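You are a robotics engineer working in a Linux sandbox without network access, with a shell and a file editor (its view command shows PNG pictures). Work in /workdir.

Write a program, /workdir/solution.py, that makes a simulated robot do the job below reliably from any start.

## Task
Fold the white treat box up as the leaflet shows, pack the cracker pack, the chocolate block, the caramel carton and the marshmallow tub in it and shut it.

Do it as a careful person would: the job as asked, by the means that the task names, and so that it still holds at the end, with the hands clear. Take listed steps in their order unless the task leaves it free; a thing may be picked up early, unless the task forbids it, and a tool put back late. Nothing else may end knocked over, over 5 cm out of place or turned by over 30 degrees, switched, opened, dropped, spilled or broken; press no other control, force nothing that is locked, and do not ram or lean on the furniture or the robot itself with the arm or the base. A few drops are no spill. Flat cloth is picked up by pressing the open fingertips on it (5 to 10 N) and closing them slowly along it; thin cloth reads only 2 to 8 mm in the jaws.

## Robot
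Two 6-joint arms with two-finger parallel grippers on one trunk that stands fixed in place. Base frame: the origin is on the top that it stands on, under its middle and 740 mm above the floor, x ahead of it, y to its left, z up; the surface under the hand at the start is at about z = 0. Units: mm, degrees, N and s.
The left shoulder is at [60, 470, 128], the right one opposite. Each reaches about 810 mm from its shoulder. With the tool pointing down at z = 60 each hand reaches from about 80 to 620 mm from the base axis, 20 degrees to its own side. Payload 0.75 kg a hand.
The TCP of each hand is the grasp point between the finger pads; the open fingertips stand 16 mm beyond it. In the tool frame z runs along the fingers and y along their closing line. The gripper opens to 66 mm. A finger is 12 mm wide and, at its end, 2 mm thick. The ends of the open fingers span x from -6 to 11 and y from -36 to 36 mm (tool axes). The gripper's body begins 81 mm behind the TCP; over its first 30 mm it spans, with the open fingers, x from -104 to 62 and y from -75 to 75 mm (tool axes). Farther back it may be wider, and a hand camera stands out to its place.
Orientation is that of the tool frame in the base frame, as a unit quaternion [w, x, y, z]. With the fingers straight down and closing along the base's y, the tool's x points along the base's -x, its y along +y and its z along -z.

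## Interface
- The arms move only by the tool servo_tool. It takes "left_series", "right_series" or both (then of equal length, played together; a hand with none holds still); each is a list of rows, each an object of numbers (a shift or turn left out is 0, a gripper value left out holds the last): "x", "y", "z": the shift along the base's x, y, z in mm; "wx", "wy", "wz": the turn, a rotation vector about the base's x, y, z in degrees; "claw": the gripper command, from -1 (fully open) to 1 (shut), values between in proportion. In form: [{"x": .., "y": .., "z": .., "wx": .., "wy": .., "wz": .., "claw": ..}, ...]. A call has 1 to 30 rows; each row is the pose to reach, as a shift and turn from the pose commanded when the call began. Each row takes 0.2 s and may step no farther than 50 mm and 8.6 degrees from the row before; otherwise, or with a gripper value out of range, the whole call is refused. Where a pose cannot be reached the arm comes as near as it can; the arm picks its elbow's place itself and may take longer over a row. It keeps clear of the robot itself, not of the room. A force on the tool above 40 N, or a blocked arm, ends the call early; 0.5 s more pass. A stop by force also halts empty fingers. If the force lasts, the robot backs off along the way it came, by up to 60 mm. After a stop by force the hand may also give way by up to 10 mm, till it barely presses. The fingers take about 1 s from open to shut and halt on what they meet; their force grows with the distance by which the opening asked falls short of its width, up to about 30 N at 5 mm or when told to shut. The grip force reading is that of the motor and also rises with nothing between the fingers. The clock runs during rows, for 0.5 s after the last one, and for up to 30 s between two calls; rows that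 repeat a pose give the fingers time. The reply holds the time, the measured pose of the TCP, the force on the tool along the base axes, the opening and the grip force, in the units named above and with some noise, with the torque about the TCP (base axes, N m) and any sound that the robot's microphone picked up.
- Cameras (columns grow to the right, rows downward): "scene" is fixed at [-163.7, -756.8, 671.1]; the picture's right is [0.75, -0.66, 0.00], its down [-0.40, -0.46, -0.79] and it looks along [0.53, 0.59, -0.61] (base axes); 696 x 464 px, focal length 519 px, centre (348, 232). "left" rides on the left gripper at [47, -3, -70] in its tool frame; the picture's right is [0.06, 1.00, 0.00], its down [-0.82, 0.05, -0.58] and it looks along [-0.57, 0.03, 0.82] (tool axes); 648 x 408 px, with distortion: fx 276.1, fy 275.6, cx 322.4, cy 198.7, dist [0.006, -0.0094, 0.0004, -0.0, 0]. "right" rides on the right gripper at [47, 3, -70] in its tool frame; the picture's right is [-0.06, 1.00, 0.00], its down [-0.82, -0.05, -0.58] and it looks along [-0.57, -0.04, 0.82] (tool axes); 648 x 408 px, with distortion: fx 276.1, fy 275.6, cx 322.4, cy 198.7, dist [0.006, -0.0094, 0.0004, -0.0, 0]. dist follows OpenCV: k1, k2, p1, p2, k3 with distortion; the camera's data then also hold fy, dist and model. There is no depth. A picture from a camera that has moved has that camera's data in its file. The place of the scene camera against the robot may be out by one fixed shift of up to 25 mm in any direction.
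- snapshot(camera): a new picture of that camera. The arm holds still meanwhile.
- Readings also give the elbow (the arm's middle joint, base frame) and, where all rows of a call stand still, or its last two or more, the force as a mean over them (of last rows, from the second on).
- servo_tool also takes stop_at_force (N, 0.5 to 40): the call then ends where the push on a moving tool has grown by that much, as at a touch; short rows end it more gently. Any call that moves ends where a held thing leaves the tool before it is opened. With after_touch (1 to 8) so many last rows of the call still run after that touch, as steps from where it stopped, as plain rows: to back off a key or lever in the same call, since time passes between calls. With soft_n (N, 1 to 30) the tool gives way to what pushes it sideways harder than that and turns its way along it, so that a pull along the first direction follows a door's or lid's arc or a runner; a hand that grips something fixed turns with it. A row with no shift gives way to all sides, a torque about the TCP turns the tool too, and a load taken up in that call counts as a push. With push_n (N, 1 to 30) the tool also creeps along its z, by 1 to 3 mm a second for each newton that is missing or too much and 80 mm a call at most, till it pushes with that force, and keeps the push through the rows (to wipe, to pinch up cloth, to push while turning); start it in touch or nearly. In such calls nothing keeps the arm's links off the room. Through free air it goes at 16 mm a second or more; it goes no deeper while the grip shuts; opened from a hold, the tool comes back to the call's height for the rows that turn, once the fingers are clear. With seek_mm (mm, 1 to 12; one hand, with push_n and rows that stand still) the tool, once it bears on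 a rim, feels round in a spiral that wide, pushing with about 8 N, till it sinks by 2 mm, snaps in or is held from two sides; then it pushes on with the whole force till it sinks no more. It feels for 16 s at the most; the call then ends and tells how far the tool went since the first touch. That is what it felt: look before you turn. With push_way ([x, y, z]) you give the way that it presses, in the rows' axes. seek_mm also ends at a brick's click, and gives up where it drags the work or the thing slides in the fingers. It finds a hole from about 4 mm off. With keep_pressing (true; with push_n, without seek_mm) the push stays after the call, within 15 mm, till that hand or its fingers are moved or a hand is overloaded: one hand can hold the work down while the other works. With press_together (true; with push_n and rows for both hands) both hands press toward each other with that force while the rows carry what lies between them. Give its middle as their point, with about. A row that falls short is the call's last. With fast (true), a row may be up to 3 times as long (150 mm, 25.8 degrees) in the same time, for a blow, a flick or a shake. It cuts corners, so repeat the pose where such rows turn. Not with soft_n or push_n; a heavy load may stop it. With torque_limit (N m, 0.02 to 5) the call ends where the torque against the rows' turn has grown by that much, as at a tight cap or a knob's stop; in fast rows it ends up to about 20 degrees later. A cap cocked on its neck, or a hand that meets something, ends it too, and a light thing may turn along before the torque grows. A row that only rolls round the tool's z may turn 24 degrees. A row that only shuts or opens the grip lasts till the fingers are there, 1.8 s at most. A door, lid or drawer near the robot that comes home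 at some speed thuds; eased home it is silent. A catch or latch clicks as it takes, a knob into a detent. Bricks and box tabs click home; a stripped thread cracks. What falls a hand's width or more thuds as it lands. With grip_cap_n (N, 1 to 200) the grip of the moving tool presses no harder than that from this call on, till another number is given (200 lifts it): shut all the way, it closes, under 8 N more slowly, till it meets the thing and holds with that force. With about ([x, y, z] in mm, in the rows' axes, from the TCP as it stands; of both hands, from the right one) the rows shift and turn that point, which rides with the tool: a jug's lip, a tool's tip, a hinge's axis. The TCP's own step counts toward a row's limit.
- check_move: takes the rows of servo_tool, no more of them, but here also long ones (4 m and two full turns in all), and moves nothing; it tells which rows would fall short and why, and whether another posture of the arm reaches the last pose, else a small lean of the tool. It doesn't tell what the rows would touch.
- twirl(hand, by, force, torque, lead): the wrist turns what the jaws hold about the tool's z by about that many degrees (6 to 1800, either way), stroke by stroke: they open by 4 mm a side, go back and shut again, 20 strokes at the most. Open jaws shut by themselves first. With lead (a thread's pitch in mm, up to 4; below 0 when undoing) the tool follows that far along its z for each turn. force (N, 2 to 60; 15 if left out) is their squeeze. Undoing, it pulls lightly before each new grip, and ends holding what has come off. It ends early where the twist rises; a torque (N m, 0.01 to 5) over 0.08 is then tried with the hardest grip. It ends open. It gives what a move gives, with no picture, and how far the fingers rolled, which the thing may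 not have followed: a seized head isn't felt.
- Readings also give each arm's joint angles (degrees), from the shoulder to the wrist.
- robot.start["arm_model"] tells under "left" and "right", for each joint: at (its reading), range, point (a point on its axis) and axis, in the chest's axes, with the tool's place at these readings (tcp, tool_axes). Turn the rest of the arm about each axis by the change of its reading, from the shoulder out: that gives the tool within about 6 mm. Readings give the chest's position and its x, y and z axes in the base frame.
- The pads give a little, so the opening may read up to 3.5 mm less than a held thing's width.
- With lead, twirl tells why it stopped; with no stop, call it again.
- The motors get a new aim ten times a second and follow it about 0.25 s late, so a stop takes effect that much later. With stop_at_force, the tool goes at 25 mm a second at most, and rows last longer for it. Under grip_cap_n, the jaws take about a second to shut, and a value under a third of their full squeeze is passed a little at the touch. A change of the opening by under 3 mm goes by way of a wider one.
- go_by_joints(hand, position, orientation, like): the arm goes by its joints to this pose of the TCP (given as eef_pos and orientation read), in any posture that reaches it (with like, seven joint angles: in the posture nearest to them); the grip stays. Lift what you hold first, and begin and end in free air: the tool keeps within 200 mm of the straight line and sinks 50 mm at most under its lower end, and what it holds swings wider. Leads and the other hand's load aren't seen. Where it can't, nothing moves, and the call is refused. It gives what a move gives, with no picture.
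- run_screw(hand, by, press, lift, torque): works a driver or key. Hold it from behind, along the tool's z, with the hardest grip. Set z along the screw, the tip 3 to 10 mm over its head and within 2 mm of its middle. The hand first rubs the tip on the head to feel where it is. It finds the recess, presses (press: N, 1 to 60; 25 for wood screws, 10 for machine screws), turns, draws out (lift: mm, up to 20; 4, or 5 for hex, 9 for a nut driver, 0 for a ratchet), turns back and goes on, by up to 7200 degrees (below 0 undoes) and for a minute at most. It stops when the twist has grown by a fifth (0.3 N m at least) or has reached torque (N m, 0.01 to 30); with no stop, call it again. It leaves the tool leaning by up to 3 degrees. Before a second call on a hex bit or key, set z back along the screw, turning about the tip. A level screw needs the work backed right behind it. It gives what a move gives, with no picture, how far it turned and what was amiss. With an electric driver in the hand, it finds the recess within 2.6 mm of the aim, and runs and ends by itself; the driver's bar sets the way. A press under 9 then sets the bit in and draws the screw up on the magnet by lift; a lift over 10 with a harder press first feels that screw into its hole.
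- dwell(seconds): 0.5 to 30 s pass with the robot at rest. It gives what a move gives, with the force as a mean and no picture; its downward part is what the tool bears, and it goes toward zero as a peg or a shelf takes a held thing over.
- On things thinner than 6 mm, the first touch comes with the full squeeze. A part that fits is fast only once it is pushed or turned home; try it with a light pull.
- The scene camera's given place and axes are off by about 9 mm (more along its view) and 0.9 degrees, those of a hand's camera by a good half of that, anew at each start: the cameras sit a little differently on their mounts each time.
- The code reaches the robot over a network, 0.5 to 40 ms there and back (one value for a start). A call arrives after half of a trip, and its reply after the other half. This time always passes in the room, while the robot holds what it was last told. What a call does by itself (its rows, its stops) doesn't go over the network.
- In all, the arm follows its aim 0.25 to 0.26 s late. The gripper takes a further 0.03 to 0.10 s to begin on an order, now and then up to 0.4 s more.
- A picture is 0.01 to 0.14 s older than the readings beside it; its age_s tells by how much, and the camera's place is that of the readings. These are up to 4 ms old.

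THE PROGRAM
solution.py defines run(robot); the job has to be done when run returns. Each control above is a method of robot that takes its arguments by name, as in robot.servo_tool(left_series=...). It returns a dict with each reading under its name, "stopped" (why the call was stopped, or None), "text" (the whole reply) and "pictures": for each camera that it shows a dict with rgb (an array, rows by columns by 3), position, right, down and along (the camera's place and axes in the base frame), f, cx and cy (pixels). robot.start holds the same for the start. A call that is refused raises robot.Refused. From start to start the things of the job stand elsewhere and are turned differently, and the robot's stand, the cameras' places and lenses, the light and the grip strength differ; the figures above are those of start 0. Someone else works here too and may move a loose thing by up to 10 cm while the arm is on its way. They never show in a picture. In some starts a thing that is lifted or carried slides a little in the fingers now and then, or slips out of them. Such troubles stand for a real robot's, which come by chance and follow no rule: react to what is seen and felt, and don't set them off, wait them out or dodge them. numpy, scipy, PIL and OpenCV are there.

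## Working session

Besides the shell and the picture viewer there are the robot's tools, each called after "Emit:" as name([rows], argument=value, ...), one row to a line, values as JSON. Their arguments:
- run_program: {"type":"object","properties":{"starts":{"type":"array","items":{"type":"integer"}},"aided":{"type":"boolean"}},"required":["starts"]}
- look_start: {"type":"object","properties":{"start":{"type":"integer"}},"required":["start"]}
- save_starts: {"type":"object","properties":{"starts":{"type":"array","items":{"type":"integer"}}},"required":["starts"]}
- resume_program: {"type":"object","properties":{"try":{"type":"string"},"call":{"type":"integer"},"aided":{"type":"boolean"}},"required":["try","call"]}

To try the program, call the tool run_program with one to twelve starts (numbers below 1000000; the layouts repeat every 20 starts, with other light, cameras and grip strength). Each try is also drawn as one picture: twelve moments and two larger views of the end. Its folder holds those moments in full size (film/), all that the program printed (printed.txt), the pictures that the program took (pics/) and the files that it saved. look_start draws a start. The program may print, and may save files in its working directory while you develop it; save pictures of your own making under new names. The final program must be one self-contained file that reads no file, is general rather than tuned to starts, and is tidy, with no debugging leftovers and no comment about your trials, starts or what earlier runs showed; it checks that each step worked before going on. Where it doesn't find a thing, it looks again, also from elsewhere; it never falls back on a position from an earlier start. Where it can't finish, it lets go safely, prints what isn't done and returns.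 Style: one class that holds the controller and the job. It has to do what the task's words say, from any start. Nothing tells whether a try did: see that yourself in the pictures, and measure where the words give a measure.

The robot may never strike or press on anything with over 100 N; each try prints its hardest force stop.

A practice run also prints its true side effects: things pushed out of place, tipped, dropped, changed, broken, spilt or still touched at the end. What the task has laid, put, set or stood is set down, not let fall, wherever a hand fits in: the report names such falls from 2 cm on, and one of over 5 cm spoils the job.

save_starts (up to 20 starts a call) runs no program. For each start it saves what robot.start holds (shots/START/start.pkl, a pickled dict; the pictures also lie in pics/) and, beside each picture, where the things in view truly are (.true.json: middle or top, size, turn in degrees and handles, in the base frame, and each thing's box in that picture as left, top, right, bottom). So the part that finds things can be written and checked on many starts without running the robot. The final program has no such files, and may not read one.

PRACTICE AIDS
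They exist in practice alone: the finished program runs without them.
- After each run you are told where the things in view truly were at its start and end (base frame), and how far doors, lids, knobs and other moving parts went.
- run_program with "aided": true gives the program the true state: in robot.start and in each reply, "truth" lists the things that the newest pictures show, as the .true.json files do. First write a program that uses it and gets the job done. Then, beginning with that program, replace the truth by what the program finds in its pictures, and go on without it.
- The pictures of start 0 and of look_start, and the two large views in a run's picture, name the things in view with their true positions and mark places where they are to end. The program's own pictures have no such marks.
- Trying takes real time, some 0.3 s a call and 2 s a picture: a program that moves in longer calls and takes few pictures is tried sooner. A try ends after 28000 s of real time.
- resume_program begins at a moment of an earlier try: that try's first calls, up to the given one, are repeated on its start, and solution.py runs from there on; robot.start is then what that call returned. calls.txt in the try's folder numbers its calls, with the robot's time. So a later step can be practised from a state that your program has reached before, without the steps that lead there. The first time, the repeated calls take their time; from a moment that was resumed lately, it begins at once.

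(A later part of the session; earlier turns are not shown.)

View /workdir/tmp/a.png

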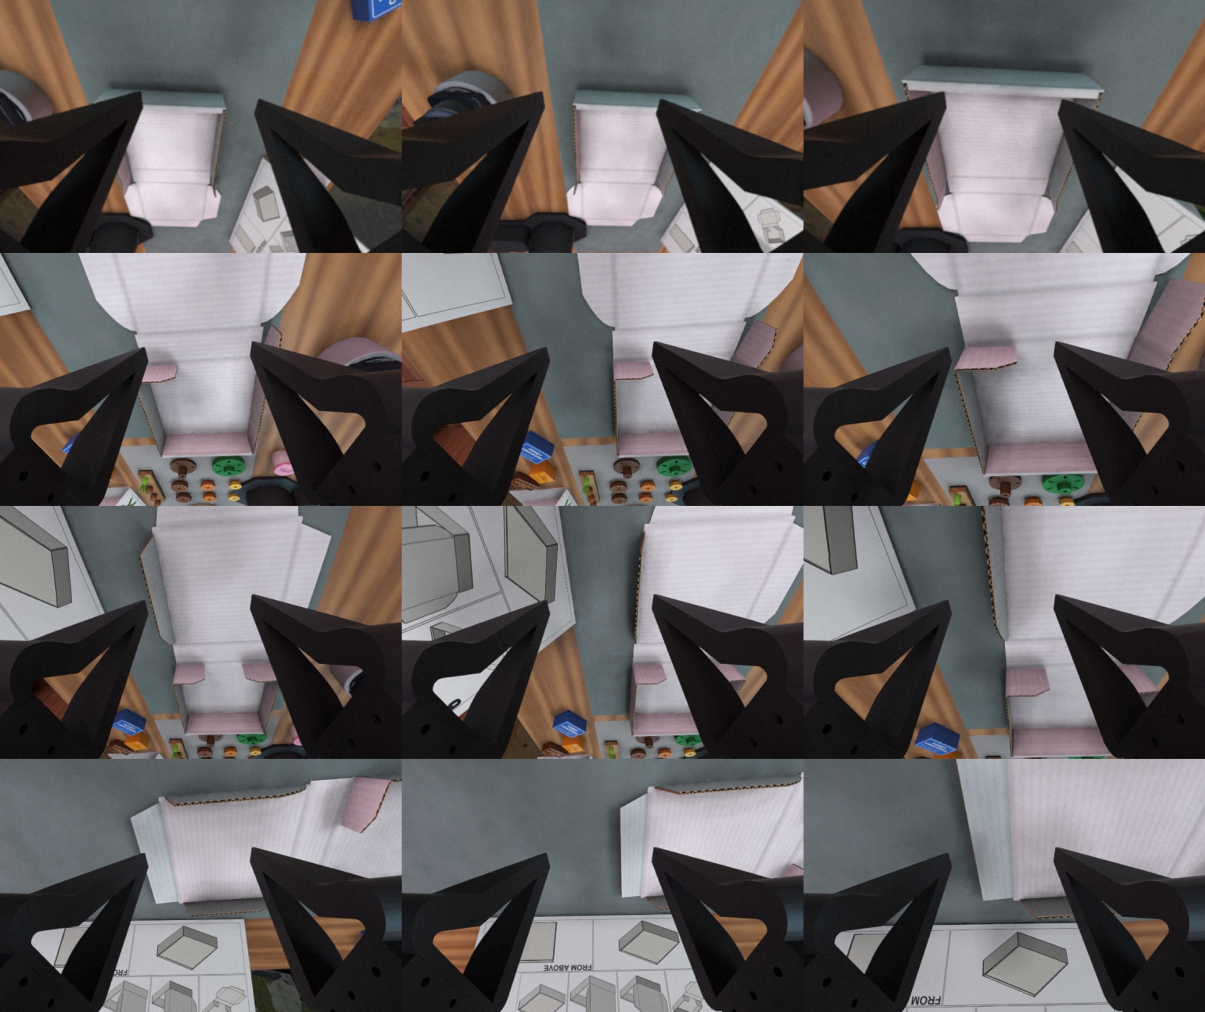

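```bash
cd /workdir/src; python3 v1.py 1010 1199 1209 1217 1234 >/dev/null
```

```text
(no output)
```

View /workdir/tmp/a.png

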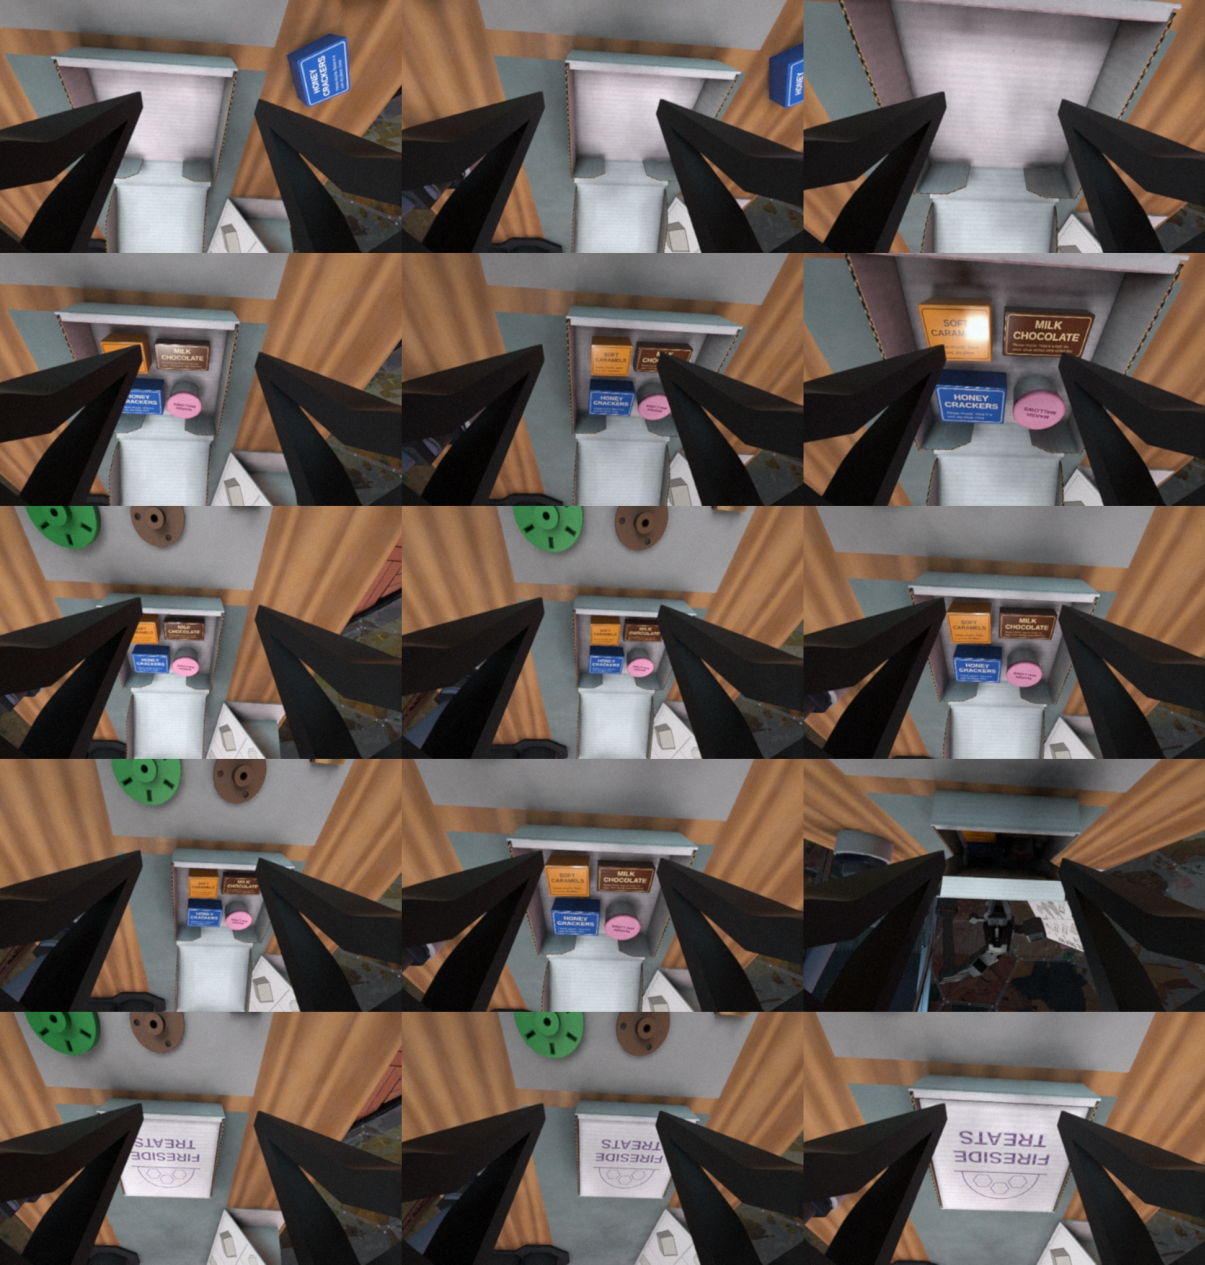

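```bash
cd /workdir/src; cat > mkdata.py <<'EOF'
# mkdata.py dirs... -> /workdir/data/<dir>.pkl : list of fit cases
from load import *
os.makedirs('/workdir/data',exist_ok=True)
for d in sys.argv[1:]:
    L=pickle.load(open(d+'/log.pkl','rb'))
    files=sorted(glob.glob(d+'/pics/*.png'),key=lambda f:int(os.path.basename(f).split('_')[0])); snaps=[l for l in L if l['tag']=='snap']; files=files[len(files)-len(snaps):]; k=0; S=[]; C=[]
    for l in L:
        if 'left_eef_pos' in l: rd={a:b for a,b in l.items() if a.startswith(('left_','right_'))}
        if l['tag']=='snap':
            (h,p),=l['pictures'].items(); f=files[k]; k+=1
            if h!='scene': S.append((h,p,os.path.abspath(f),rd))
        if 'fit' in l and 'state' in l:
            st=pickle.loads(l['state'])[0]
            C.append(dict(n=l['n'],snaps=S[-l['fit'][0]:],panels=l['fit'][1],box=l['fit'][2],angles=l['fit'][3],tbox=None if l['tbox'] is None else l['tbox']+st['shift'],tang=l['tang'],st={a:st[a] for a in('offsets','mount','white','k','attempt','box','angles')},d=os.path.basename(d)))
    pickle.dump(C,open('/workdir/data/'+os.path.basename(d)+'.pkl','wb')); print(d,len(C),end='; ')
EOF
python3 mkdata.py ../runs/05[3-8]*; cat > cases.py <<'EOF'
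from load import *
exec(open('/workdir/src/dbg.py').read().split('def truebox')[0])
def cases(pat): return sum([pickle.load(open(f,'rb')) for f in sorted(glob.glob(f'/workdir/data/{pat}*.pkl'))],[])
def setup(c):
    J=TreatBoxJob.__new__(TreatBoxJob); vars(J).update(c['st']); J.rim,J.card_map=RIM; V=[]
    for h,p,f,rd in c['snaps']:
        J.reading=rd; V.append(J.view(h,dict(p,rgb=cv2.imread(f)[...,::-1])))
    J.box=c['box'].copy(); J.angles=dict(c['angles']); return J,V
def draw(J,v,box,ang):
    im=np.array(v.lens['rgb']).copy(); e=J.card_edges(v,box,ang); m,a,s=J.edge_pixels(v,e,box,ang); fr=J.pick(v.free,m)>.5
    for p,l in zip(m[fr],e.line[fr]): cv2.circle(im,tuple(np.rint(p*4).astype(int)),5,(255,255,0) if l else (255,0,0),-1,cv2.LINE_AA,2)
    return im
EOF
python3 - <<'EOF'
from cases import *
C=cases('05')
for c in C:
    e=wrap(c['tbox']-c['box'])
    if c['d'][:3]!='058' or norm(e)>8 or c['n']>1200: print(c['d'][:3],c['n'],e.round().astype(int),' '.join('%s%.0f'%(SN[n],a) for n,a in c['tang'].items() if abs(a-c['angles'][n])>2),end='; ')
EOF
```

```text
Traceback (most recent call last):
  File "/workdir/src/mkdata.py", line 14, in <module>
    C.append(dict(n=l['n'],snaps=S[-l['fit'][0]:],panels=l['fit'][1],box=l['fit'][2],angles=l['fit'][3],tbox=None if l['tbox'] is None else l['tbox']+st['shift'],tang=l['tang'],st={a:st[a] for a in('offsets','mount','white','k','attempt','box','angles')},d=os.path.basename(d)))
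                                                                                                                                                                                       ~~^^^
KeyError: 'k'
```

```bash
cd /workdir/src; sed -i "s/st={a:st\[a\] for/st={a:st.get(a) for/" mkdata.py; python3 mkdata.py ../runs/05[3-8]*; python3 - <<'EOF'
from cases import *
C=cases('05')
for c in C:
    e=wrap(c['tbox']-c['box'])
    if c['d'][:3]!='053' and (norm(e)>6 or c['n']>1200): print(c['d'][:3],c['n'],e.round().astype(int),' '.join('%s%.0f'%(SN[n],a) for n,a in c['tang'].items() if abs(a-c['angles'][n])>2),end='; ')
EOF
```

```text
../runs/053_start210 11; ../runs/053_start211 18; ../runs/053_start230 11; ../runs/053_start250 11; ../runs/054_start203 32; ../runs/054_start211 0; ../runs/055_start203 43; ../runs/056_start203 34; ../runs/057_start203 32; ../runs/058_start203 47; 054 255 [ 7  0 -1] ; 054 280 [-6 -2  0] LS16; 054 294 [-22  -1   0] LS30; 054 307 [-10  -2   0] LS67; 054 338 [-6 -2  0] LS75; 054 387 [ 8  0 -1] RS20; 054 400 [12  1 -1] RS35; 054 414 [ 8  2 -1] RS70; 054 439 [ 9  0 -2] ; 054 500 [-1 -8 -1] IW14; 055 255 [ 6  0 -1] ; 055 282 [-7 -2  0] LS29; 055 298 [-8 -2  0] LS65; 055 313 [-9 -2  0] LS74; 055 328 [-8 -2  1] LS78; 055 361 [-8 -3  1] ; 055 376 [-11  -4   1] ; 055 409 [-9 -4  1] LFE-3 LBE-3; 055 424 [-11  -4   1] ; 055 475 [-11  -5   1] ; 055 490 [-12  -4   1] ; 055 523 [-9 -5  0] ; 055 661 [11 -2 -1] ; 056 255 [ 7  0 -1] ; 056 283 [-8 -2  0] LS29; 056 299 [-16  -2   1] LS43; 056 466 [ 6  0 -1] ; 056 546 [-1 -8 -1] WT6 IW9; 057 255 [ 8  0 -1] ; 057 268 [-6 -2  0] LS13; 057 396 [13  0 -1] RS68; 057 466 [11  0 -1] ; 057 528 [-1 -8 -1] WT6 IW8; 058 630 [ 6 -6 -1] ; 058 725 [-4  4 -5] LW40; 058 774 [14 -3  3] ; 058 940 [1 9 0] FL23; 058 1209 [0 0 0] ; 058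 1217 [0 1 0] BW91 LID62; 058 1234 [0 0 0] BW88 LID94 FL86; 
```

```bash
cd /workdir/src; cp -r /workdir/src /workdir/src_058; python3 - <<'EOF'
from ed import *
f='c_see.py'
between(f,'    def card_edges(','    @staticmethod\n    def folded','''    def card_edges(self, view, box, angles, but=()):
        """Edges that show in a view: steps between bright, level card and dimmer things, and the
        dark lines of slots and of cut edges."""
        rim, (turns, shifts) = self.rim, self.panel_frames(box, angles)
        eye = np.einsum("kji,kj->ki", turns, view.place - shifts)
        face = np.sign(eye[:, 2])
        light = np.append(np.maximum(face * turns[:, 2, 2], 0), 0)
        sight = eye[rim.panel] - rim.point
        sight /= norm(sight)[:, None]
        cut = rim.beyond < 0
        line = rim.slot | cut & (light[rim.panel] < .6) & ((sight * rim.out).sum(1) > .4)
        flatness = (turns[rim.panel, :, 2] * turns[rim.beyond, :, 2]).sum(1).clip(-.3, 1)
        inset = np.where(cut, 0, np.sqrt((1 - flatness) / (1 + flatness)))
        depth = np.where(line & ~rim.slot, 0, CARD / 2 * face[rim.panel])
        edges = SimpleNamespace(panel=rim.panel, line=line,
                                point=rim.point + depth[:, None] * (UP - inset[:, None] * rim.out))
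        inside, outside = (
            self.first_panel(view.place, self.folded(edges, turns, shifts, d * rim.out),
                             turns, shifts) for d in (-2, 2.2))
        fall = light[rim.panel] - light[outside]
        edges.along = rim.along * (face[rim.panel] * np.where(fall < 0, -1, 1))[:, None]
        step = (abs(fall) > .45) & (abs(sight[:, 2]) > .25) & (cut | (fall > 0))
        shown = np.where(line, (inside == rim.panel) | (inside < 0), step & (inside == rim.panel))
        shown &= ~np.isin(np.array(list(PANELS))[rim.panel], but)
        return SimpleNamespace(view=view, **{key: value[shown] for key, value in vars(edges).items()})

''')
between(f,'    def edge_pixels(','    # ------------------------------------------------------------------ calibration','''    def edge_pixels(self, edges, box, angles, camera=None):
        """Where edges lie in their view: their middles, 1 mm along them, and the pixels in 1 mm."""
        view, frames = edges.view, self.panel_frames(box, angles)
        points = self.folded(edges, *frames)
        middle = self.project(view, points, camera)
        along = self.project(view, self.folded(edges, *frames, edges.along), camera) - middle
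        return middle, along, view.lens["f"] / np.maximum((points - view.place) @ view.axes[:, 2], 30)

    def edge_strength(self, edges, middle, along, scale, blur=1.):
        """Contrast of each edge at these places, in grey levels and as a share of the light."""
        width = np.where(edges.line, np.maximum(2.2 * scale + 1, blur), blur)[:, None] * normal(along)
        inner, centre, outer = (
            sum(self.pick(edges.view.grey, middle + side * width + d * along) for d in (-2.5, 0, 2.5))
            for side in (-1, 0, 1))
        contrast = np.where(edges.line, np.minimum(inner, outer) - centre, inner - outer)
        contrast *= self.pick(edges.view.free, middle) * (outer > 0)
        return contrast, 2 * contrast / (inner + outer + 1)

    def profiles(self, sights, state, offsets):
        """The contrast across the edges of several views, at these offsets in pixels."""
        parts = []
        for edges in sights:
            middle, along, scale = self.edge_pixels(edges, *state)
            contrast, strength = self.edge_strength(
                edges, middle + offsets[:, None, None] * normal(along), along, scale)
            parts.append((middle, normal(along), scale, contrast.T, strength.T,
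                          self.pick(edges.view.free, middle) > .5))
        return SimpleNamespace(**dict(zip(("middle", "across", "scale", "contrast", "strength", "shown"),
                                          map(np.concatenate, zip(*parts)))))

    def edge_shifts(self, sights, state, profiles):
        """How far the edges move along their profiles if the card is in another state."""
        pixels = np.vstack([self.edge_pixels(edges, *state)[0] for edges in sights])
        return ((pixels - profiles.middle) * profiles.across).sum(1)

    def fit_edges(self, sights, state, spread, reaches):
        """Finds the change x for which state(x) lays the edges onto those in the pictures."""
        x, fit = np.zeros(len(spread)), None
        for reach in reaches:
            offsets = np.linspace(-reach, reach, 41)
            seen = self.profiles(sights, state(x), offsets)
            best = (seen.contrast * (1 - .15 * (offsets / reach) ** 2)).argmax(1)
            found = (seen.strength.max(1) > .1) & (best > 0) & (best < 40)
            if found.sum() < 12:
                return None

            def misfit(change):
                return np.append((self.edge_shifts(sights, state(change), seen) - offsets[best])[found],
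                                 change / spread)

            solved = least_squares(misfit, x, loss="cauchy", f_scale=reach / 4, max_nfev=8)
            x, hits = solved.x, (abs(solved.fun[:-len(x)]) < 1 + .4 * seen.scale[found]).sum()
            fit = SimpleNamespace(x=x, weight=solved.jac.T @ solved.jac / found.sum(), hits=hits,
                                  share=hits / max(seen.shown.sum(), 1))
        return fit

''')
between(f,'        _, along, scale = self.edge_pixels(view','        place, axes = camera(fit.x)','''        _, along, scale = self.edge_pixels(edges, self.box, self.angles)
        span = np.arange(-doubt, doubt + .1)
        tries = [view.axes @ rot(*turn) for turn in product(span, span, span[::2])]
        middles = np.array([self.project(view, points, (view.place, axes)) for axes in tries])
        axes = tries[self.edge_strength(edges, middles, along, scale, 5)[1].clip(0, .35).sum(1).argmax()]

        def camera(x):
            return view.place + x[:3], axes @ rot(*x[3:])

        fit = self.fit_edges([edges], lambda x: (self.box, self.angles, camera(x)),
                             vec(30, 30, 30, 10, 10, 10), (12, 8, 5, 3, 2))
        if fit is None or fit.share < .7 or fit.hits < 45:
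            return None
''')
sub('a_head.py','def wrap(','''def normal(along):
    """Unit vectors across directions in a picture."""
    return along[:, ::-1] * (-1, 1) / (norm(along)[:, None] + 1e-9)


def wrap(''')
sub(f,'''        grid = np.clip(pixels, -9, 9999)''','''        if not pixels.size:
            return np.zeros(pixels.shape[:-1])
        grid = np.clip(pixels, -9, 9999)''')
open('e_track.py','w').write('''
    # ------------------------------------------------------------------ following the box

    def locate(self, hand, x, y, tool, *panels, height=75):
        """Looks down on a point of the box from three sides, and finds its pose and folds."""
        self.stand_by(OTHER[hand])
        views = []
        for offset in (60, 55, -65), (60, -55, -65), (0, 0, 0):
            self.travel(hand, *self.at(*(vec(x, y, height) + tool @ offset), tool)[:2], over=height)
            views.append(self.look(hand))
        self.fit_box(views, panels)

    def vote(self, views, box, loose, reach):
        """The pose within reach of a guess that suits most edges, but for those of loose panels."""
        sights = [self.card_edges(view, box, self.angles, loose) for view in views]
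        seen = self.profiles(sights, (box, self.angles), np.arange(-50, 51) * reach / 20)
        votes = cv2.dilate(seen.strength.clip(0, .25), np.ones((1, 3)))
        steps = np.diag((1, 1, .4)) * reach / 10
        slopes = np.array([self.edge_shifts(sights, (box + step, self.angles), seen) for step in steps])
        tries = np.array(list(product(range(-10, 11), repeat=3)))
        voters = np.flatnonzero(votes.max(1) > .1)
        cells = np.rint(tries @ slopes[:, voters] * 20 / reach + 50).clip(0, 100).astype(int)
        score = votes[voters, cells].sum(1) * (1 - .005 * norm(tries))
        return box + tries[score.argmax()] @ steps

    def agreement(self, views, box, angles):
        """Edges that the pictures show where this state of the card has them, less those missing."""
        seen = self.profiles([self.card_edges(view, box, angles) for view in views], (box, angles),
                             np.linspace(-2.5, 2.5, 5))
        return (5 * seen.strength.max(1).clip(0, .2) - .5) @ seen.shown

    def refine(self, views, box, angles, free=(), but=(), reaches=(6, 3, 2)):
        """Pose and angles of the free panels after a close fit, and the share of edges met."""
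        def state(x):
            return box + x[:3], {**angles, **{name: angles[name] + a for name, a in zip(free, x[3:])}}

        fit = self.fit_edges([self.card_edges(view, box, angles, but) for view in views], state,
                             vec(10, 10, 4, *[3] * len(free)), reaches)
        return (*state(fit.x), fit.share) if fit else (box, angles, 0)

    def fit_box(self, views, panels):
        """Finds the pose of the box and the angles of these panels in the views."""
        loose = list(panels)
        for name, (parent, *_) in PANELS.items():
            loose += [name] * (parent in loose and name not in loose)
        box = self.vote(views, self.vote(views, self.box, loose, 32), loose, 12)
        box, angles, _ = self.refine(views, box, self.angles, but=loose)
        folds = [dict(zip(panels, values)) for values in product(*(FOLDS[name.split()[-1]] for name in panels))]
        for fold in folds:
            if "wall top" in fold:
                fold["inner wall"] = fold["wall top"]
        angles = max(({**angles, **fold} for fold in folds), key=lambda a: self.agreement(views, box, a))
        free = [name for name in PANELS if angles[name] or name in folds[0] or "ear" in name]
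        self.box, angles, self.share = self.refine(views, box, angles, free)
        self.angles.update({name: angles[name] for name in folds[0]})
''')
EOF
cat > ev.py <<'EOF'
# ev.py PATTERN [thresh]
from cases import *
from multiprocessing import Pool
def one(c):
    J,V=setup(c); t=time.time(); P=tuple('wall top' if n=='inner wall' else n for n in c['panels']); J.fit_box(V,P); return J.box,J.angles,J.share,time.time()-t
FOLDS={'side':range(0,100,3),'ear':range(-21,130,3),'wing':range(0,135,3),'flap':range(0,100,3),'wall':range(0,95,4),'top':range(0,95,7),'lid':range(0,100,6)}
if __name__=='__main__':
    C=[c for c in cases(sys.argv[1]) if c['tbox'] is not None]; R=Pool(2).map(one,C); E=[]
    for c,(b,a,sh,t) in zip(C,R):
        e=wrap(b-c['tbox']); E.append(e); P=list(c['panels'])
        print(c['d'][:3],c['n'],e.round(1),'%.2f'%sh,'%.0fs'%t,' '.join('%s %.0f/%.0f'%(SN[n],a[n],c['tang'][n]) for n in P))
EOF
OMP_NUM_THREADS=1 OPENBLAS_NUM_THREADS=1 python3 ev.py '05[78]' | tr -s ' ' | paste - - 
```

```text
multiprocessing.pool.RemoteTraceback: 
"""
Traceback (most recent call last):
  File "/workdir/src/ev.py", line 5, in one
    J,V=setup(c); t=time.time(); P=tuple('wall top' if n=='inner wall' else n for n in c['panels']); J.fit_box(V,P); return J.box,J.angles,J.share,time.time()-t
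                                                                                                     ~~~~~~~~~^^^^^
  File "<string>", line 945, in fit_box
  File "<string>", line 945, in <genexpr>
NameError: name 'FOLDS' is not defined
"""

The above exception was the direct cause of the following exception:

Traceback (most recent call last):
  File "/workdir/src/ev.py", line 8, in <module>
    C=[c for c in cases(sys.argv[1]) if c['tbox'] is not None]; R=Pool(2).map(one,C); E=[]
                                                                  ~~~~~~~~~~~^^^^^^^
NameError: name 'FOLDS' is not defined
```

```bash
cd /workdir/src; python3 - <<'EOF'
from ed import *
sub('a_head.py','SLOTS =','''FOLDS = {"side": range(0, 100, 3), "ear": range(-21, 130, 3), "wing": range(0, 135, 3),
         "flap": range(0, 100, 3), "wall": range(0, 95, 4), "top": range(0, 95, 7),
         "lid": range(0, 100, 6)}
SLOTS =''')
EOF
sed -i '/^FOLDS/d' ev.py; export OMP_NUM_THREADS=1 OPENBLAS_NUM_THREADS=1; python3 ev.py '05[78]' | tr -s ' ' | paste - - 
```

```text
057 237 [ 1.1 -0.6 0.3] 1.01 1s LS -1/0	057 255 [ 1.1 -0.5 0. ] 1.00 1s LS -1/0
057 268 [ 1. -0.5 0.1] 1.01 1s LS 11/13	057 282 [ 1.1 -0.7 0.3] 1.00 1s LS 33/33
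057 298 [ 0.6 -0.5 0.3] 0.79 1s LS 67/68	057 313 [ 0.7 -0.2 -0. ] 0.95 1s LS 79/80
057 328 [ 0.8 -0.2 0.1] 0.81 1s LS 83/84	057 334 [0.3 1.2 0.2] 1.00 1s RS 2/0
057 352 [0.3 0.7 0.1] 1.00 1s RS 0/0	057 366 [0.3 0.4 0.2] 1.00 1s RS 20/20
057 380 [0. 0.3 0.2] 0.99 1s RS 31/30	057 396 [0.7 0.2 0.1] 0.86 2s RS 68/68
057 411 [ 0.7 -0. 0.1] 0.89 2s RS 79/79	057 426 [0.4 0.2 0. ] 0.84 2s RS 84/83
057 441 [-0. 0.1 -0. ] 0.85 1s RS 86/86	057 448 [1.3 1.1 0. ] 0.88 2s LFE -14/-14
057 466 [ 0.9 1. -0. ] 0.88 2s LFE -13/-14	057 484 [1.4 1.2 0.2] 0.87 2s LFE 94/92
057 490 [0.8 0.7 0.3] 0.93 2s RFE -11/-11	057 508 [ 0.7 0.6 -0.1] 0.86 2s RFE 93/93
057 514 [-1.2 0. -1. ] 0.68 1s IW 0/0	057 528 [-0.7 0.4 -0.5] 0.72 1s IW 6/8
057 534 [ 1.3 1. -0. ] 0.88 2s FW -0/-0	057 572 [ 1.8 -0.1 -0.2] 0.80 1s FW 76/51
057 596 [ 1. -0. -0.] 0.86 1s FW 37/42	057 620 [ 1.2 -0.1 -0.1] 0.85 1s FW 35/40
057 644 [ 0.9 -1. 0. ] 0.88 1s FW 32/40	057 668 [ 1. -1.5 0.1] 0.85 1s FW 33/40
057 692 [ 1.2 -1.1 0. ] 0.90 1s FW 34/40	057 716 [ 1.1 -1.5 0.1] 0.88 1s FW 33/40
057 740 [ 1.2 -0.9 0. ] 0.88 2s FW 33/40	057 764 [1.1 0.2 0. ] 0.84 1s FW 35/40
058 572 [ 1.2 -0.2 -0.1] 0.88 8s FW 45/51 WT 53/56	058 593 [ 1.4 -0.7 0. ] 0.89 8s FW 88/90 WT 77/80
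058 599 [1.4 0.6 0. ] 0.91 1s 	058 611 [ 0.8 -1.7 0.1] 0.88 2s LBE -14/-14
058 630 [ 1.2 -1.1 0.2] 0.85 2s LBE -14/-14	058 648 [ 1. -1. 0.2] 0.81 2s LBE 92/92
058 654 [ 0.9 -0.7 0.2] 0.79 2s RBE -11/-11	058 672 [ 1. -0.2 0.1] 0.76 2s RBE 95/94
058 678 [ 1. -0.9 0.3] 0.77 2s LW -1/0	058 696 [ 1.3 -1.2 0.3] 0.79 2s LW -1/1
058 710 [ 1.9 -1.1 -0.4] 0.75 2s LW 11/14	058 725 [ 1.3 -1.3 0. ] 0.72 2s LW 39/40
058 743 [ 1.7 -0.7 -0. ] 0.74 2s LW 39/40	058 758 [ 1.7 -1.1 0.1] 0.68 1s LW 74/75
058 774 [ 1.5 -0.9 0.2] 0.73 1s LW 76/77	058 790 [ 1.4 -1.1 0. ] 0.74 2s LW 100/100
058 796 [ 1.5 -0.3 -0.1] 0.72 2s RW -1/0	058 814 [ 1.8 -0.6 -0.3] 0.73 2s RW -1/0
058 826 [ 1.2 -0.8 0.1] 0.71 1s RW -1/0	058 838 [ 1.1 -0.5 -0. ] 0.76 2s RW -2/1
058 852 [ 1.6 -1.1 -0.2] 0.72 2s RW 27/25	058 868 [ 1.8 -1. 0. ] 0.64 2s RW 71/70
058 884 [ 1. -0.8 0.3] 0.73 1s RW 96/94	058 890 [ 0.8 -0.9 0.4] 0.86 1s FL -1/1
058 902 [ 0.6 -0.9 0.5] 0.86 1s FL -2/0	058 914 [ 1.5 -0.9 0.1] 0.90 2s FL -2/0
058 926 [ 1.1 -0.7 0.1] 0.89 1s FL -0/0	058 940 [ 1.7 -0.4 0.1] 0.90 1s FL 21/23
058 955 [ 1.6 -0.9 -0. ] 0.84 2s FL 58/58	058 962 [ 2.5 0.1 -0.1] 0.74 2s BW -0/-0
058 986 [ 2.8 -1.6 0.1] 0.64 1s BW 26/0	058 1010 [ 3.2 -1.6 -0.1] 0.58 1s BW 26/27
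058 1016 [ 2.7 -2.2 -0.2] 0.64 1s 	058 1037 [ 2.8 -2.8 -0.1] 0.63 1s 
058 1047 [ 2.8 -2. -0.2] 0.64 1s 	058 1068 [ 3. -2.7 -0.2] 0.66 1s 
058 1078 [ 3. -1.7 -0.2] 0.68 1s 	058 1103 [ 2.8 -2.4 -0.1] 0.66 1s 
058 1113 [ 3.1 -3.8 0.1] 0.67 1s 	058 1129 [ 3. -3.3 -0.1] 0.64 1s 
058 1145 [ 3.1 -0.9 -0.2] 0.68 1s 	058 1161 [ 2.8 -2.4 -0.1] 0.70 1s 
058 1177 [ 2.9 -2. -0.1] 0.69 1s 	058 1199 [ 3.1 -2.2 0.1] 0.66 1s 
058 1209 [3. 2.3 0.4] 0.59 6s BW 16/28 LID 11/-1	058 1217 [1.6 2.3 0.5] 0.32 2s LID 36/62 FL -0/59
058 1234 [4.3 6.2 0.1] 0.74 6s BW 84/88 LID 99/94	
```

```bash
cd /workdir/src; cat > ov.py <<'EOF'
# ov.py 058:572 ...  overlay of the fit (suffix t: truth)
from cases import *
ims=[]
for a in sys.argv[1:]:
    p,n=a.split(':'); c=[c for c in cases(p) if c['n']==int(n.rstrip('t'))][0]; J,V=setup(c)
    if n[-1]=='t': J.box,J.angles=c['tbox'],dict(c['tang'],floor=0)
    else: J.fit_box(V,tuple('wall top' if n=='inner wall' else n for n in c['panels']))
    im=[draw(J,v,J.box,J.angles) for v in V]; ims+=im+[im[0]*0]*(3-len(im))
mont(ims,3,.8)
EOF
python3 ov.py 058:572 058:1113 058:1209 058:1234
```

```text
Traceback (most recent call last):
  File "/workdir/src/ov.py", line 8, in <module>
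    im=[draw(J,v,J.box,J.angles) for v in V]; ims+=im+[im[0]*0]*(3-len(im))
        ~~~~^^^^^^^^^^^^^^^^^^^^
  File "/workdir/src/cases.py", line 10, in draw
    im=np.array(v.lens['rgb']).copy(); e=J.card_edges(v,box,ang); m,a,s=J.edge_pixels(v,e,box,ang); fr=J.pick(v.free,m)>.5
                                                                        ~~~~~~~~~~~~~^^^^^^^^^^^^^
  File "<string>", line 479, in edge_pixels
AttributeError: 'types.SimpleNamespace' object has no attribute 'view'
```

View /workdir/tmp/a.png

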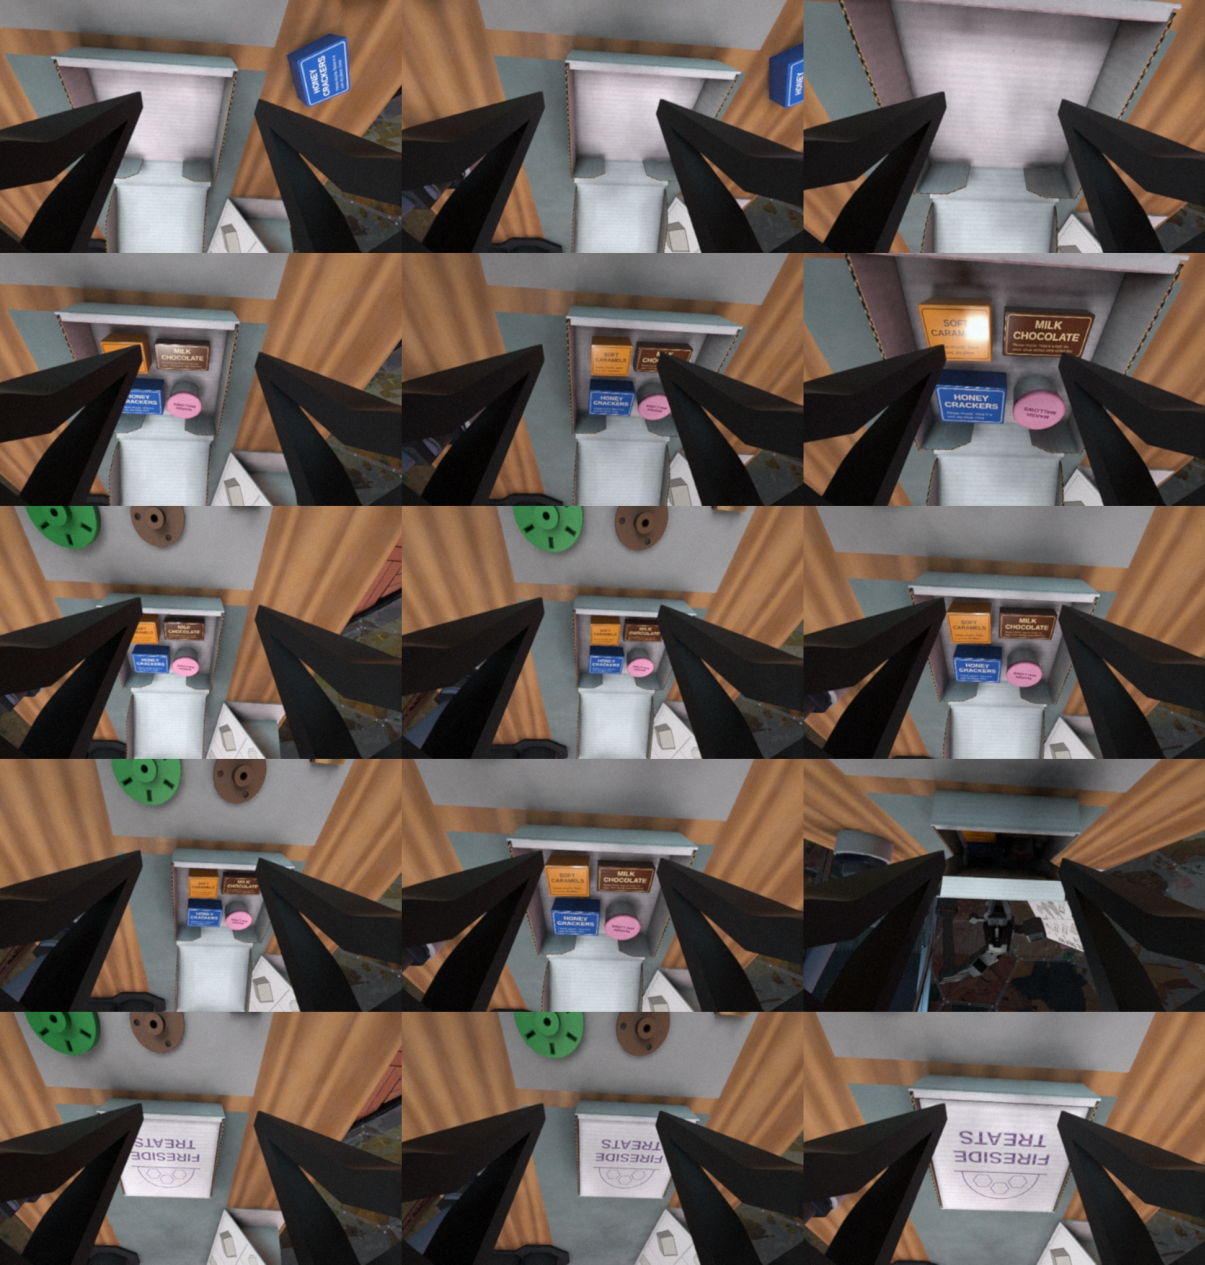

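```bash
cd /workdir/src; sed -i 's/J.edge_pixels(v,e,/J.edge_pixels(e,/' cases.py; python3 ov.py 058:572 058:1113 058:1209 058:1234 && echo ok
```

```text
ok
```

View /workdir/tmp/a.png

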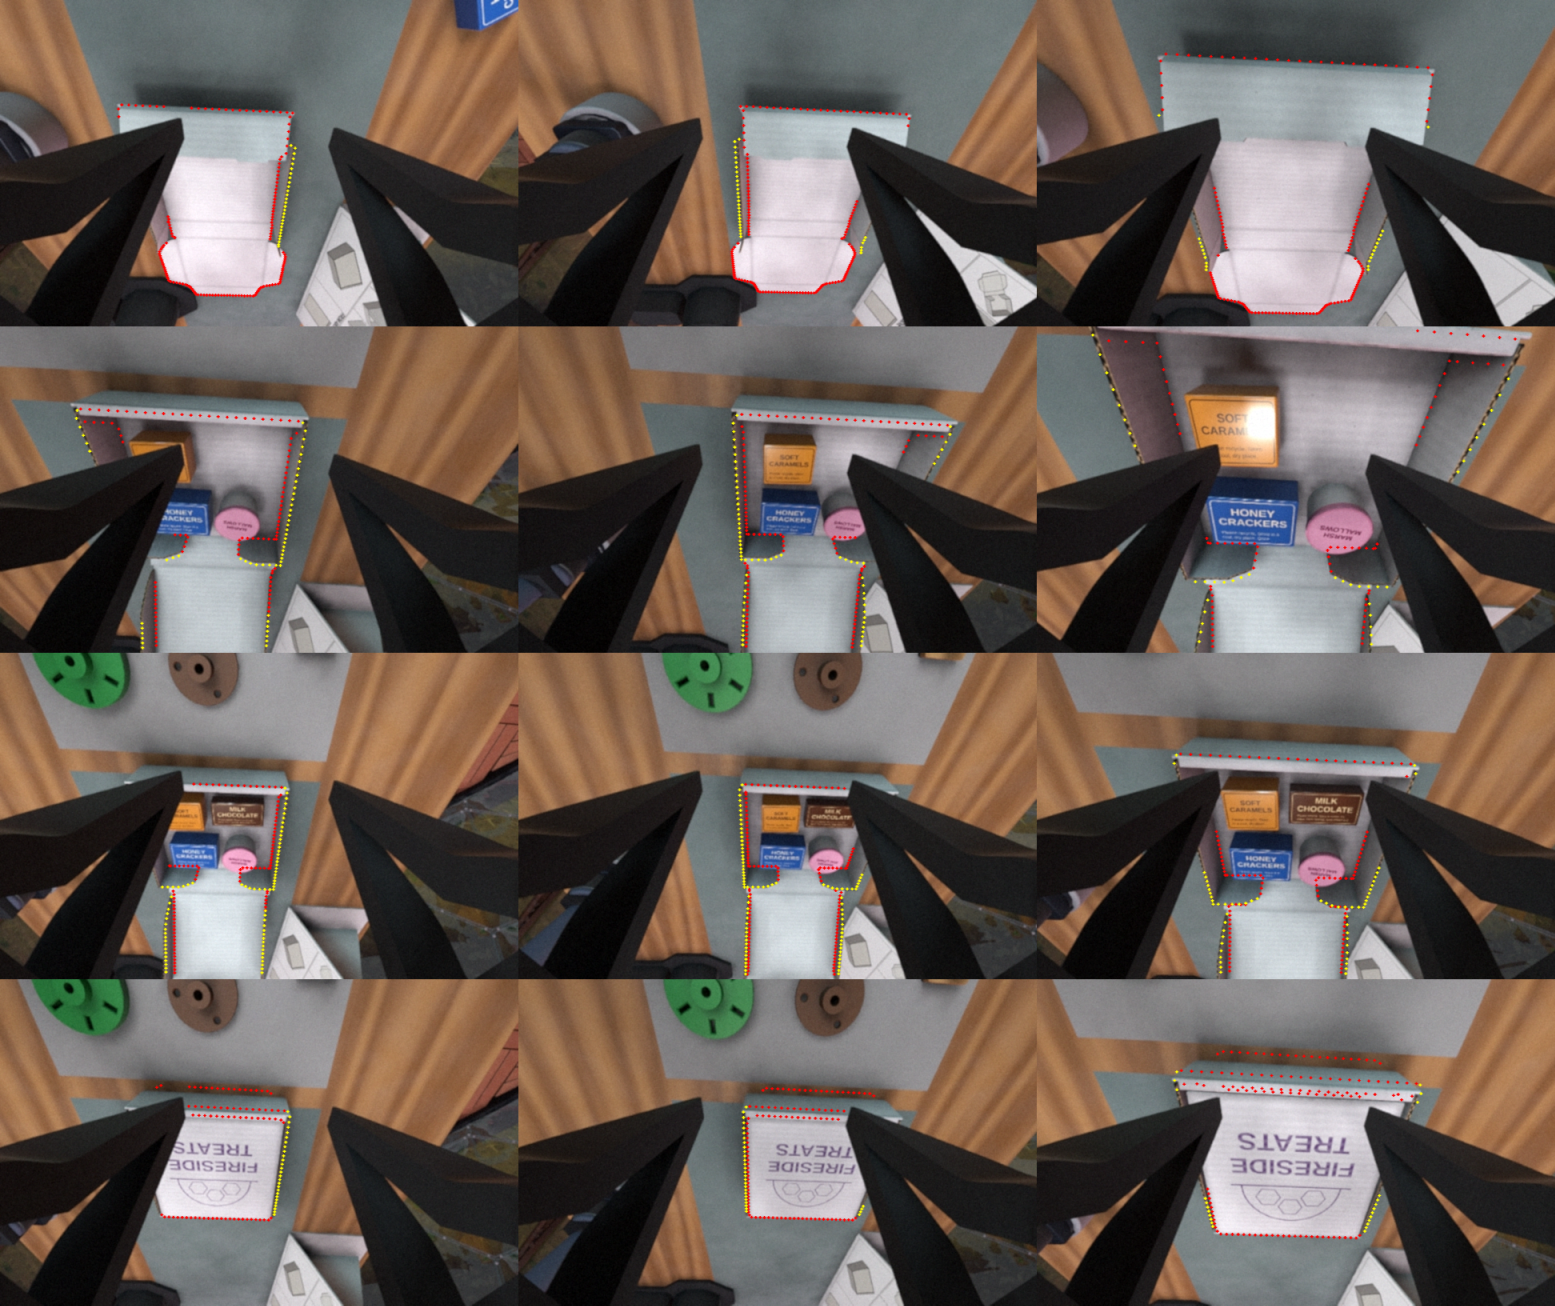

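```bash
cd /workdir/src; python3 show.py 058 1115 1121 l; python3 show.py 058 1181 1192 l; python3 show.py 058 966 972 r; cat > lifts.py <<'EOF'
# flat lift statistics
from load import *
for d in sorted(sum([glob.glob(f'/workdir/runs/{a}*') for a in sys.argv[1:]],[])):
    L=pickle.load(open(d+'/log.pkl','rb')); o=[]
    for i,l in enumerate(L):
        if 'lift' in l:
            n,h,var=l['lift']; J=job(l); J.reading=l; T=J.pose(h)[1]; nx=[m for m in L[i:] if 'fit' in m]
            if nx: a=nx[0]['tang']; a=a[n]+a['wall top']*(n=='inner wall'); print(d[-3:],l['n'],n.replace(' ','_'),*var,'%.1f %.1f %.0f %.0f'%(abs(np.degrees(np.arcsin(T[2,1]))),l[h+'_grip_width'],l[h+'_finger_force'],a))
EOF
```

```text
1115 L[287.5 264.4 118.8] off[-1 1 3] t-0.1 F[2 -1 0] w66.0 g0 box[306 80 0]  
1117 L[289.4 264. 94.1] off[0 2 3] t-0.1 F[-9 2 -2] w66.0 g0  
1119 L[287.9 263.9 45.9] off[0 1 2] t-0.2 F[-8 2 -2] w66.0 g0  
1120 L[290.7 262.5 14.8] off[2 -1 9] t-0.5 F[-2 -1 6] w66.0 g0  
1121 L[290.7 262.6 14.6] off[2 -1 9] t-0.5 F[-3 -1 6] w66.0 g0  
1181 L[286.6 261.6 92.4] off[-2 -2 2] t-0.0 F[-4 1 -2] w66.0 g0 box[306 80 0]  
1183 L[289.5 261.5 45.8] off[1 -2 2] t-0.2 F[-4 1 -1] w66.0 g0  
1184 L[289.3 262.9 11.5] off[1 0 6] t-0.1 F[2 -1 6] w66.0 g0  
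1185 L[289.4 263. 11.5] off[1 0 6] t-0.0 F[5 -2 6] w39.3 g18  
1186 L[284.9 265. 64.7] off[-3 2 -7] t0.6 F[-7 2 -6] w39.3 g18  
1187 L[152.9 146.2 68.6] off[0 2 -3] t1.5 F[14 -7 -3] w39.3 g19  
1188 L[31. 39.5 69.8] off[0 2 -2] t0.5 F[3 -3 0] w39.3 g18  
1189 L[30.8 39.3 55.9] off[-1 1 -4] t0.1 F[5 -5 -1] w39.3 g18  
1190 L[33.2 36.7 20.3] off[2 -1 5] t0.5 F[3 -1 0] w39.3 g18  
1191 L[33.1 36.8 16.9] off[2 -1 12] t0.7 F[0 0 12] w39.3 g18  
1192 L[33. 36.5 14.2] off[2 -2 9] t0.7 F[1 0 5] w50.4 g0  
966 R[-87.4 -213.3 31.2] off[-1 2 6] t-0.1 F[0 0 3] w40.5 g0 box[306 81 1]  
967 R[-86.1 -213.5 30.8] off[1 2 5] t-0.2 F[2 2 4] w1.8 g29  
968 R[-84.7 -148.1 118.7] off[1 -2 5] t0.2 F[-5 -20 -8] w1.8 g28  
969 R[-85.6 -189.2 76.9] off[-2 6 3] t-0.3 F[4 12 1] w1.8 g29  
970 R[-84.7 -173.3 125.6] off[0 -2 1] t0.0 F[-3 -6 -4] w39.9 g0  
971 R[6.1 -366.8 18.3] off[2 2 3] t34.9 F[1 -1 3] w4.5 g0  
972 R[3.7 -323.1 14.8] off[2 -9 0] t34.5 F[-5 -12 1] w3.3 g0  
```

```bash
cd /workdir/runs; ls 058_start203 053_start211 | head -30; grep -il "someone\|moved by" */*.txt | head; grep -h "carry\|survey.*survey" 04[6-9]*/out.txt 05[0-7]*/out.txt | cut -c1-150 | head -40
```

```text
053_start211:
calls.txt
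film
film.png
log.pkl
out.txt
pics
printed.txt
solution.py

058_start203:
calls.txt
film
film.png
log.pkl
out.txt
pics
printed.txt
solution.py
89 # setting marshmallow tub  carry l[465. 135.]>[560. 254.]
109 # setting cracker pack  carry l[265.  55.]>[104. 218.]
130 # setting caramel carton  carry l[379.  74.]>[380. 482.]
150 # setting chocolate block  carry r[ 395. -145.]>[164.  50.] carry l[162.  50.]>[ 20. 278.] !173 the left hand cannot reach [162.  51.  79.] carry 
90 # setting marshmallow tub  carry l[357.  -6.]>[512. 170.]
109 # setting cracker pack  carry l[217.  81.]>[ 44. 266.]
133 # setting chocolate block  carry l[251. 186.]>[512. 278.]
87 # setting marshmallow tub  carry l[230.  22.]>[ 56. 266.]
104 # setting cracker pack  carry l[128.  -3.]>[512. 170.]
121 # setting caramel carton  carry l[ 76. 104.]>[524. 278.]
146 # setting chocolate block  carry l[405.  72.]>[596. 338.]
88 # setting marshmallow tub  carry l[465. 135.]>[572. 254.]
108 # setting cracker pack  carry l[265.  55.]>[104. 218.]
129 # setting caramel carton  carry l[378.  74.]>[ 32. 290.]
150 # setting chocolate block  carry r[ 394. -145.]>[116.  74.] carry l[117.  74.]>[116. 302.]
86 # setting marshmallow tub  carry l[230.  22.]>[ 56. 266.]
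103 # setting cracker pack  carry l[128.  -3.]>[512. 170.]
120 # setting caramel carton  carry l[ 77. 104.]>[524. 278.]
145 # setting chocolate block  carry l[405.  73.]>[596. 338.]
91 # setting cracker pack  carry l[229. 206.]>[ 20. 290.] !101 the left hand cannot reach [236. 220.  86.] carry l[229. 206.]>[ 20. 290.] !111 the lef
```

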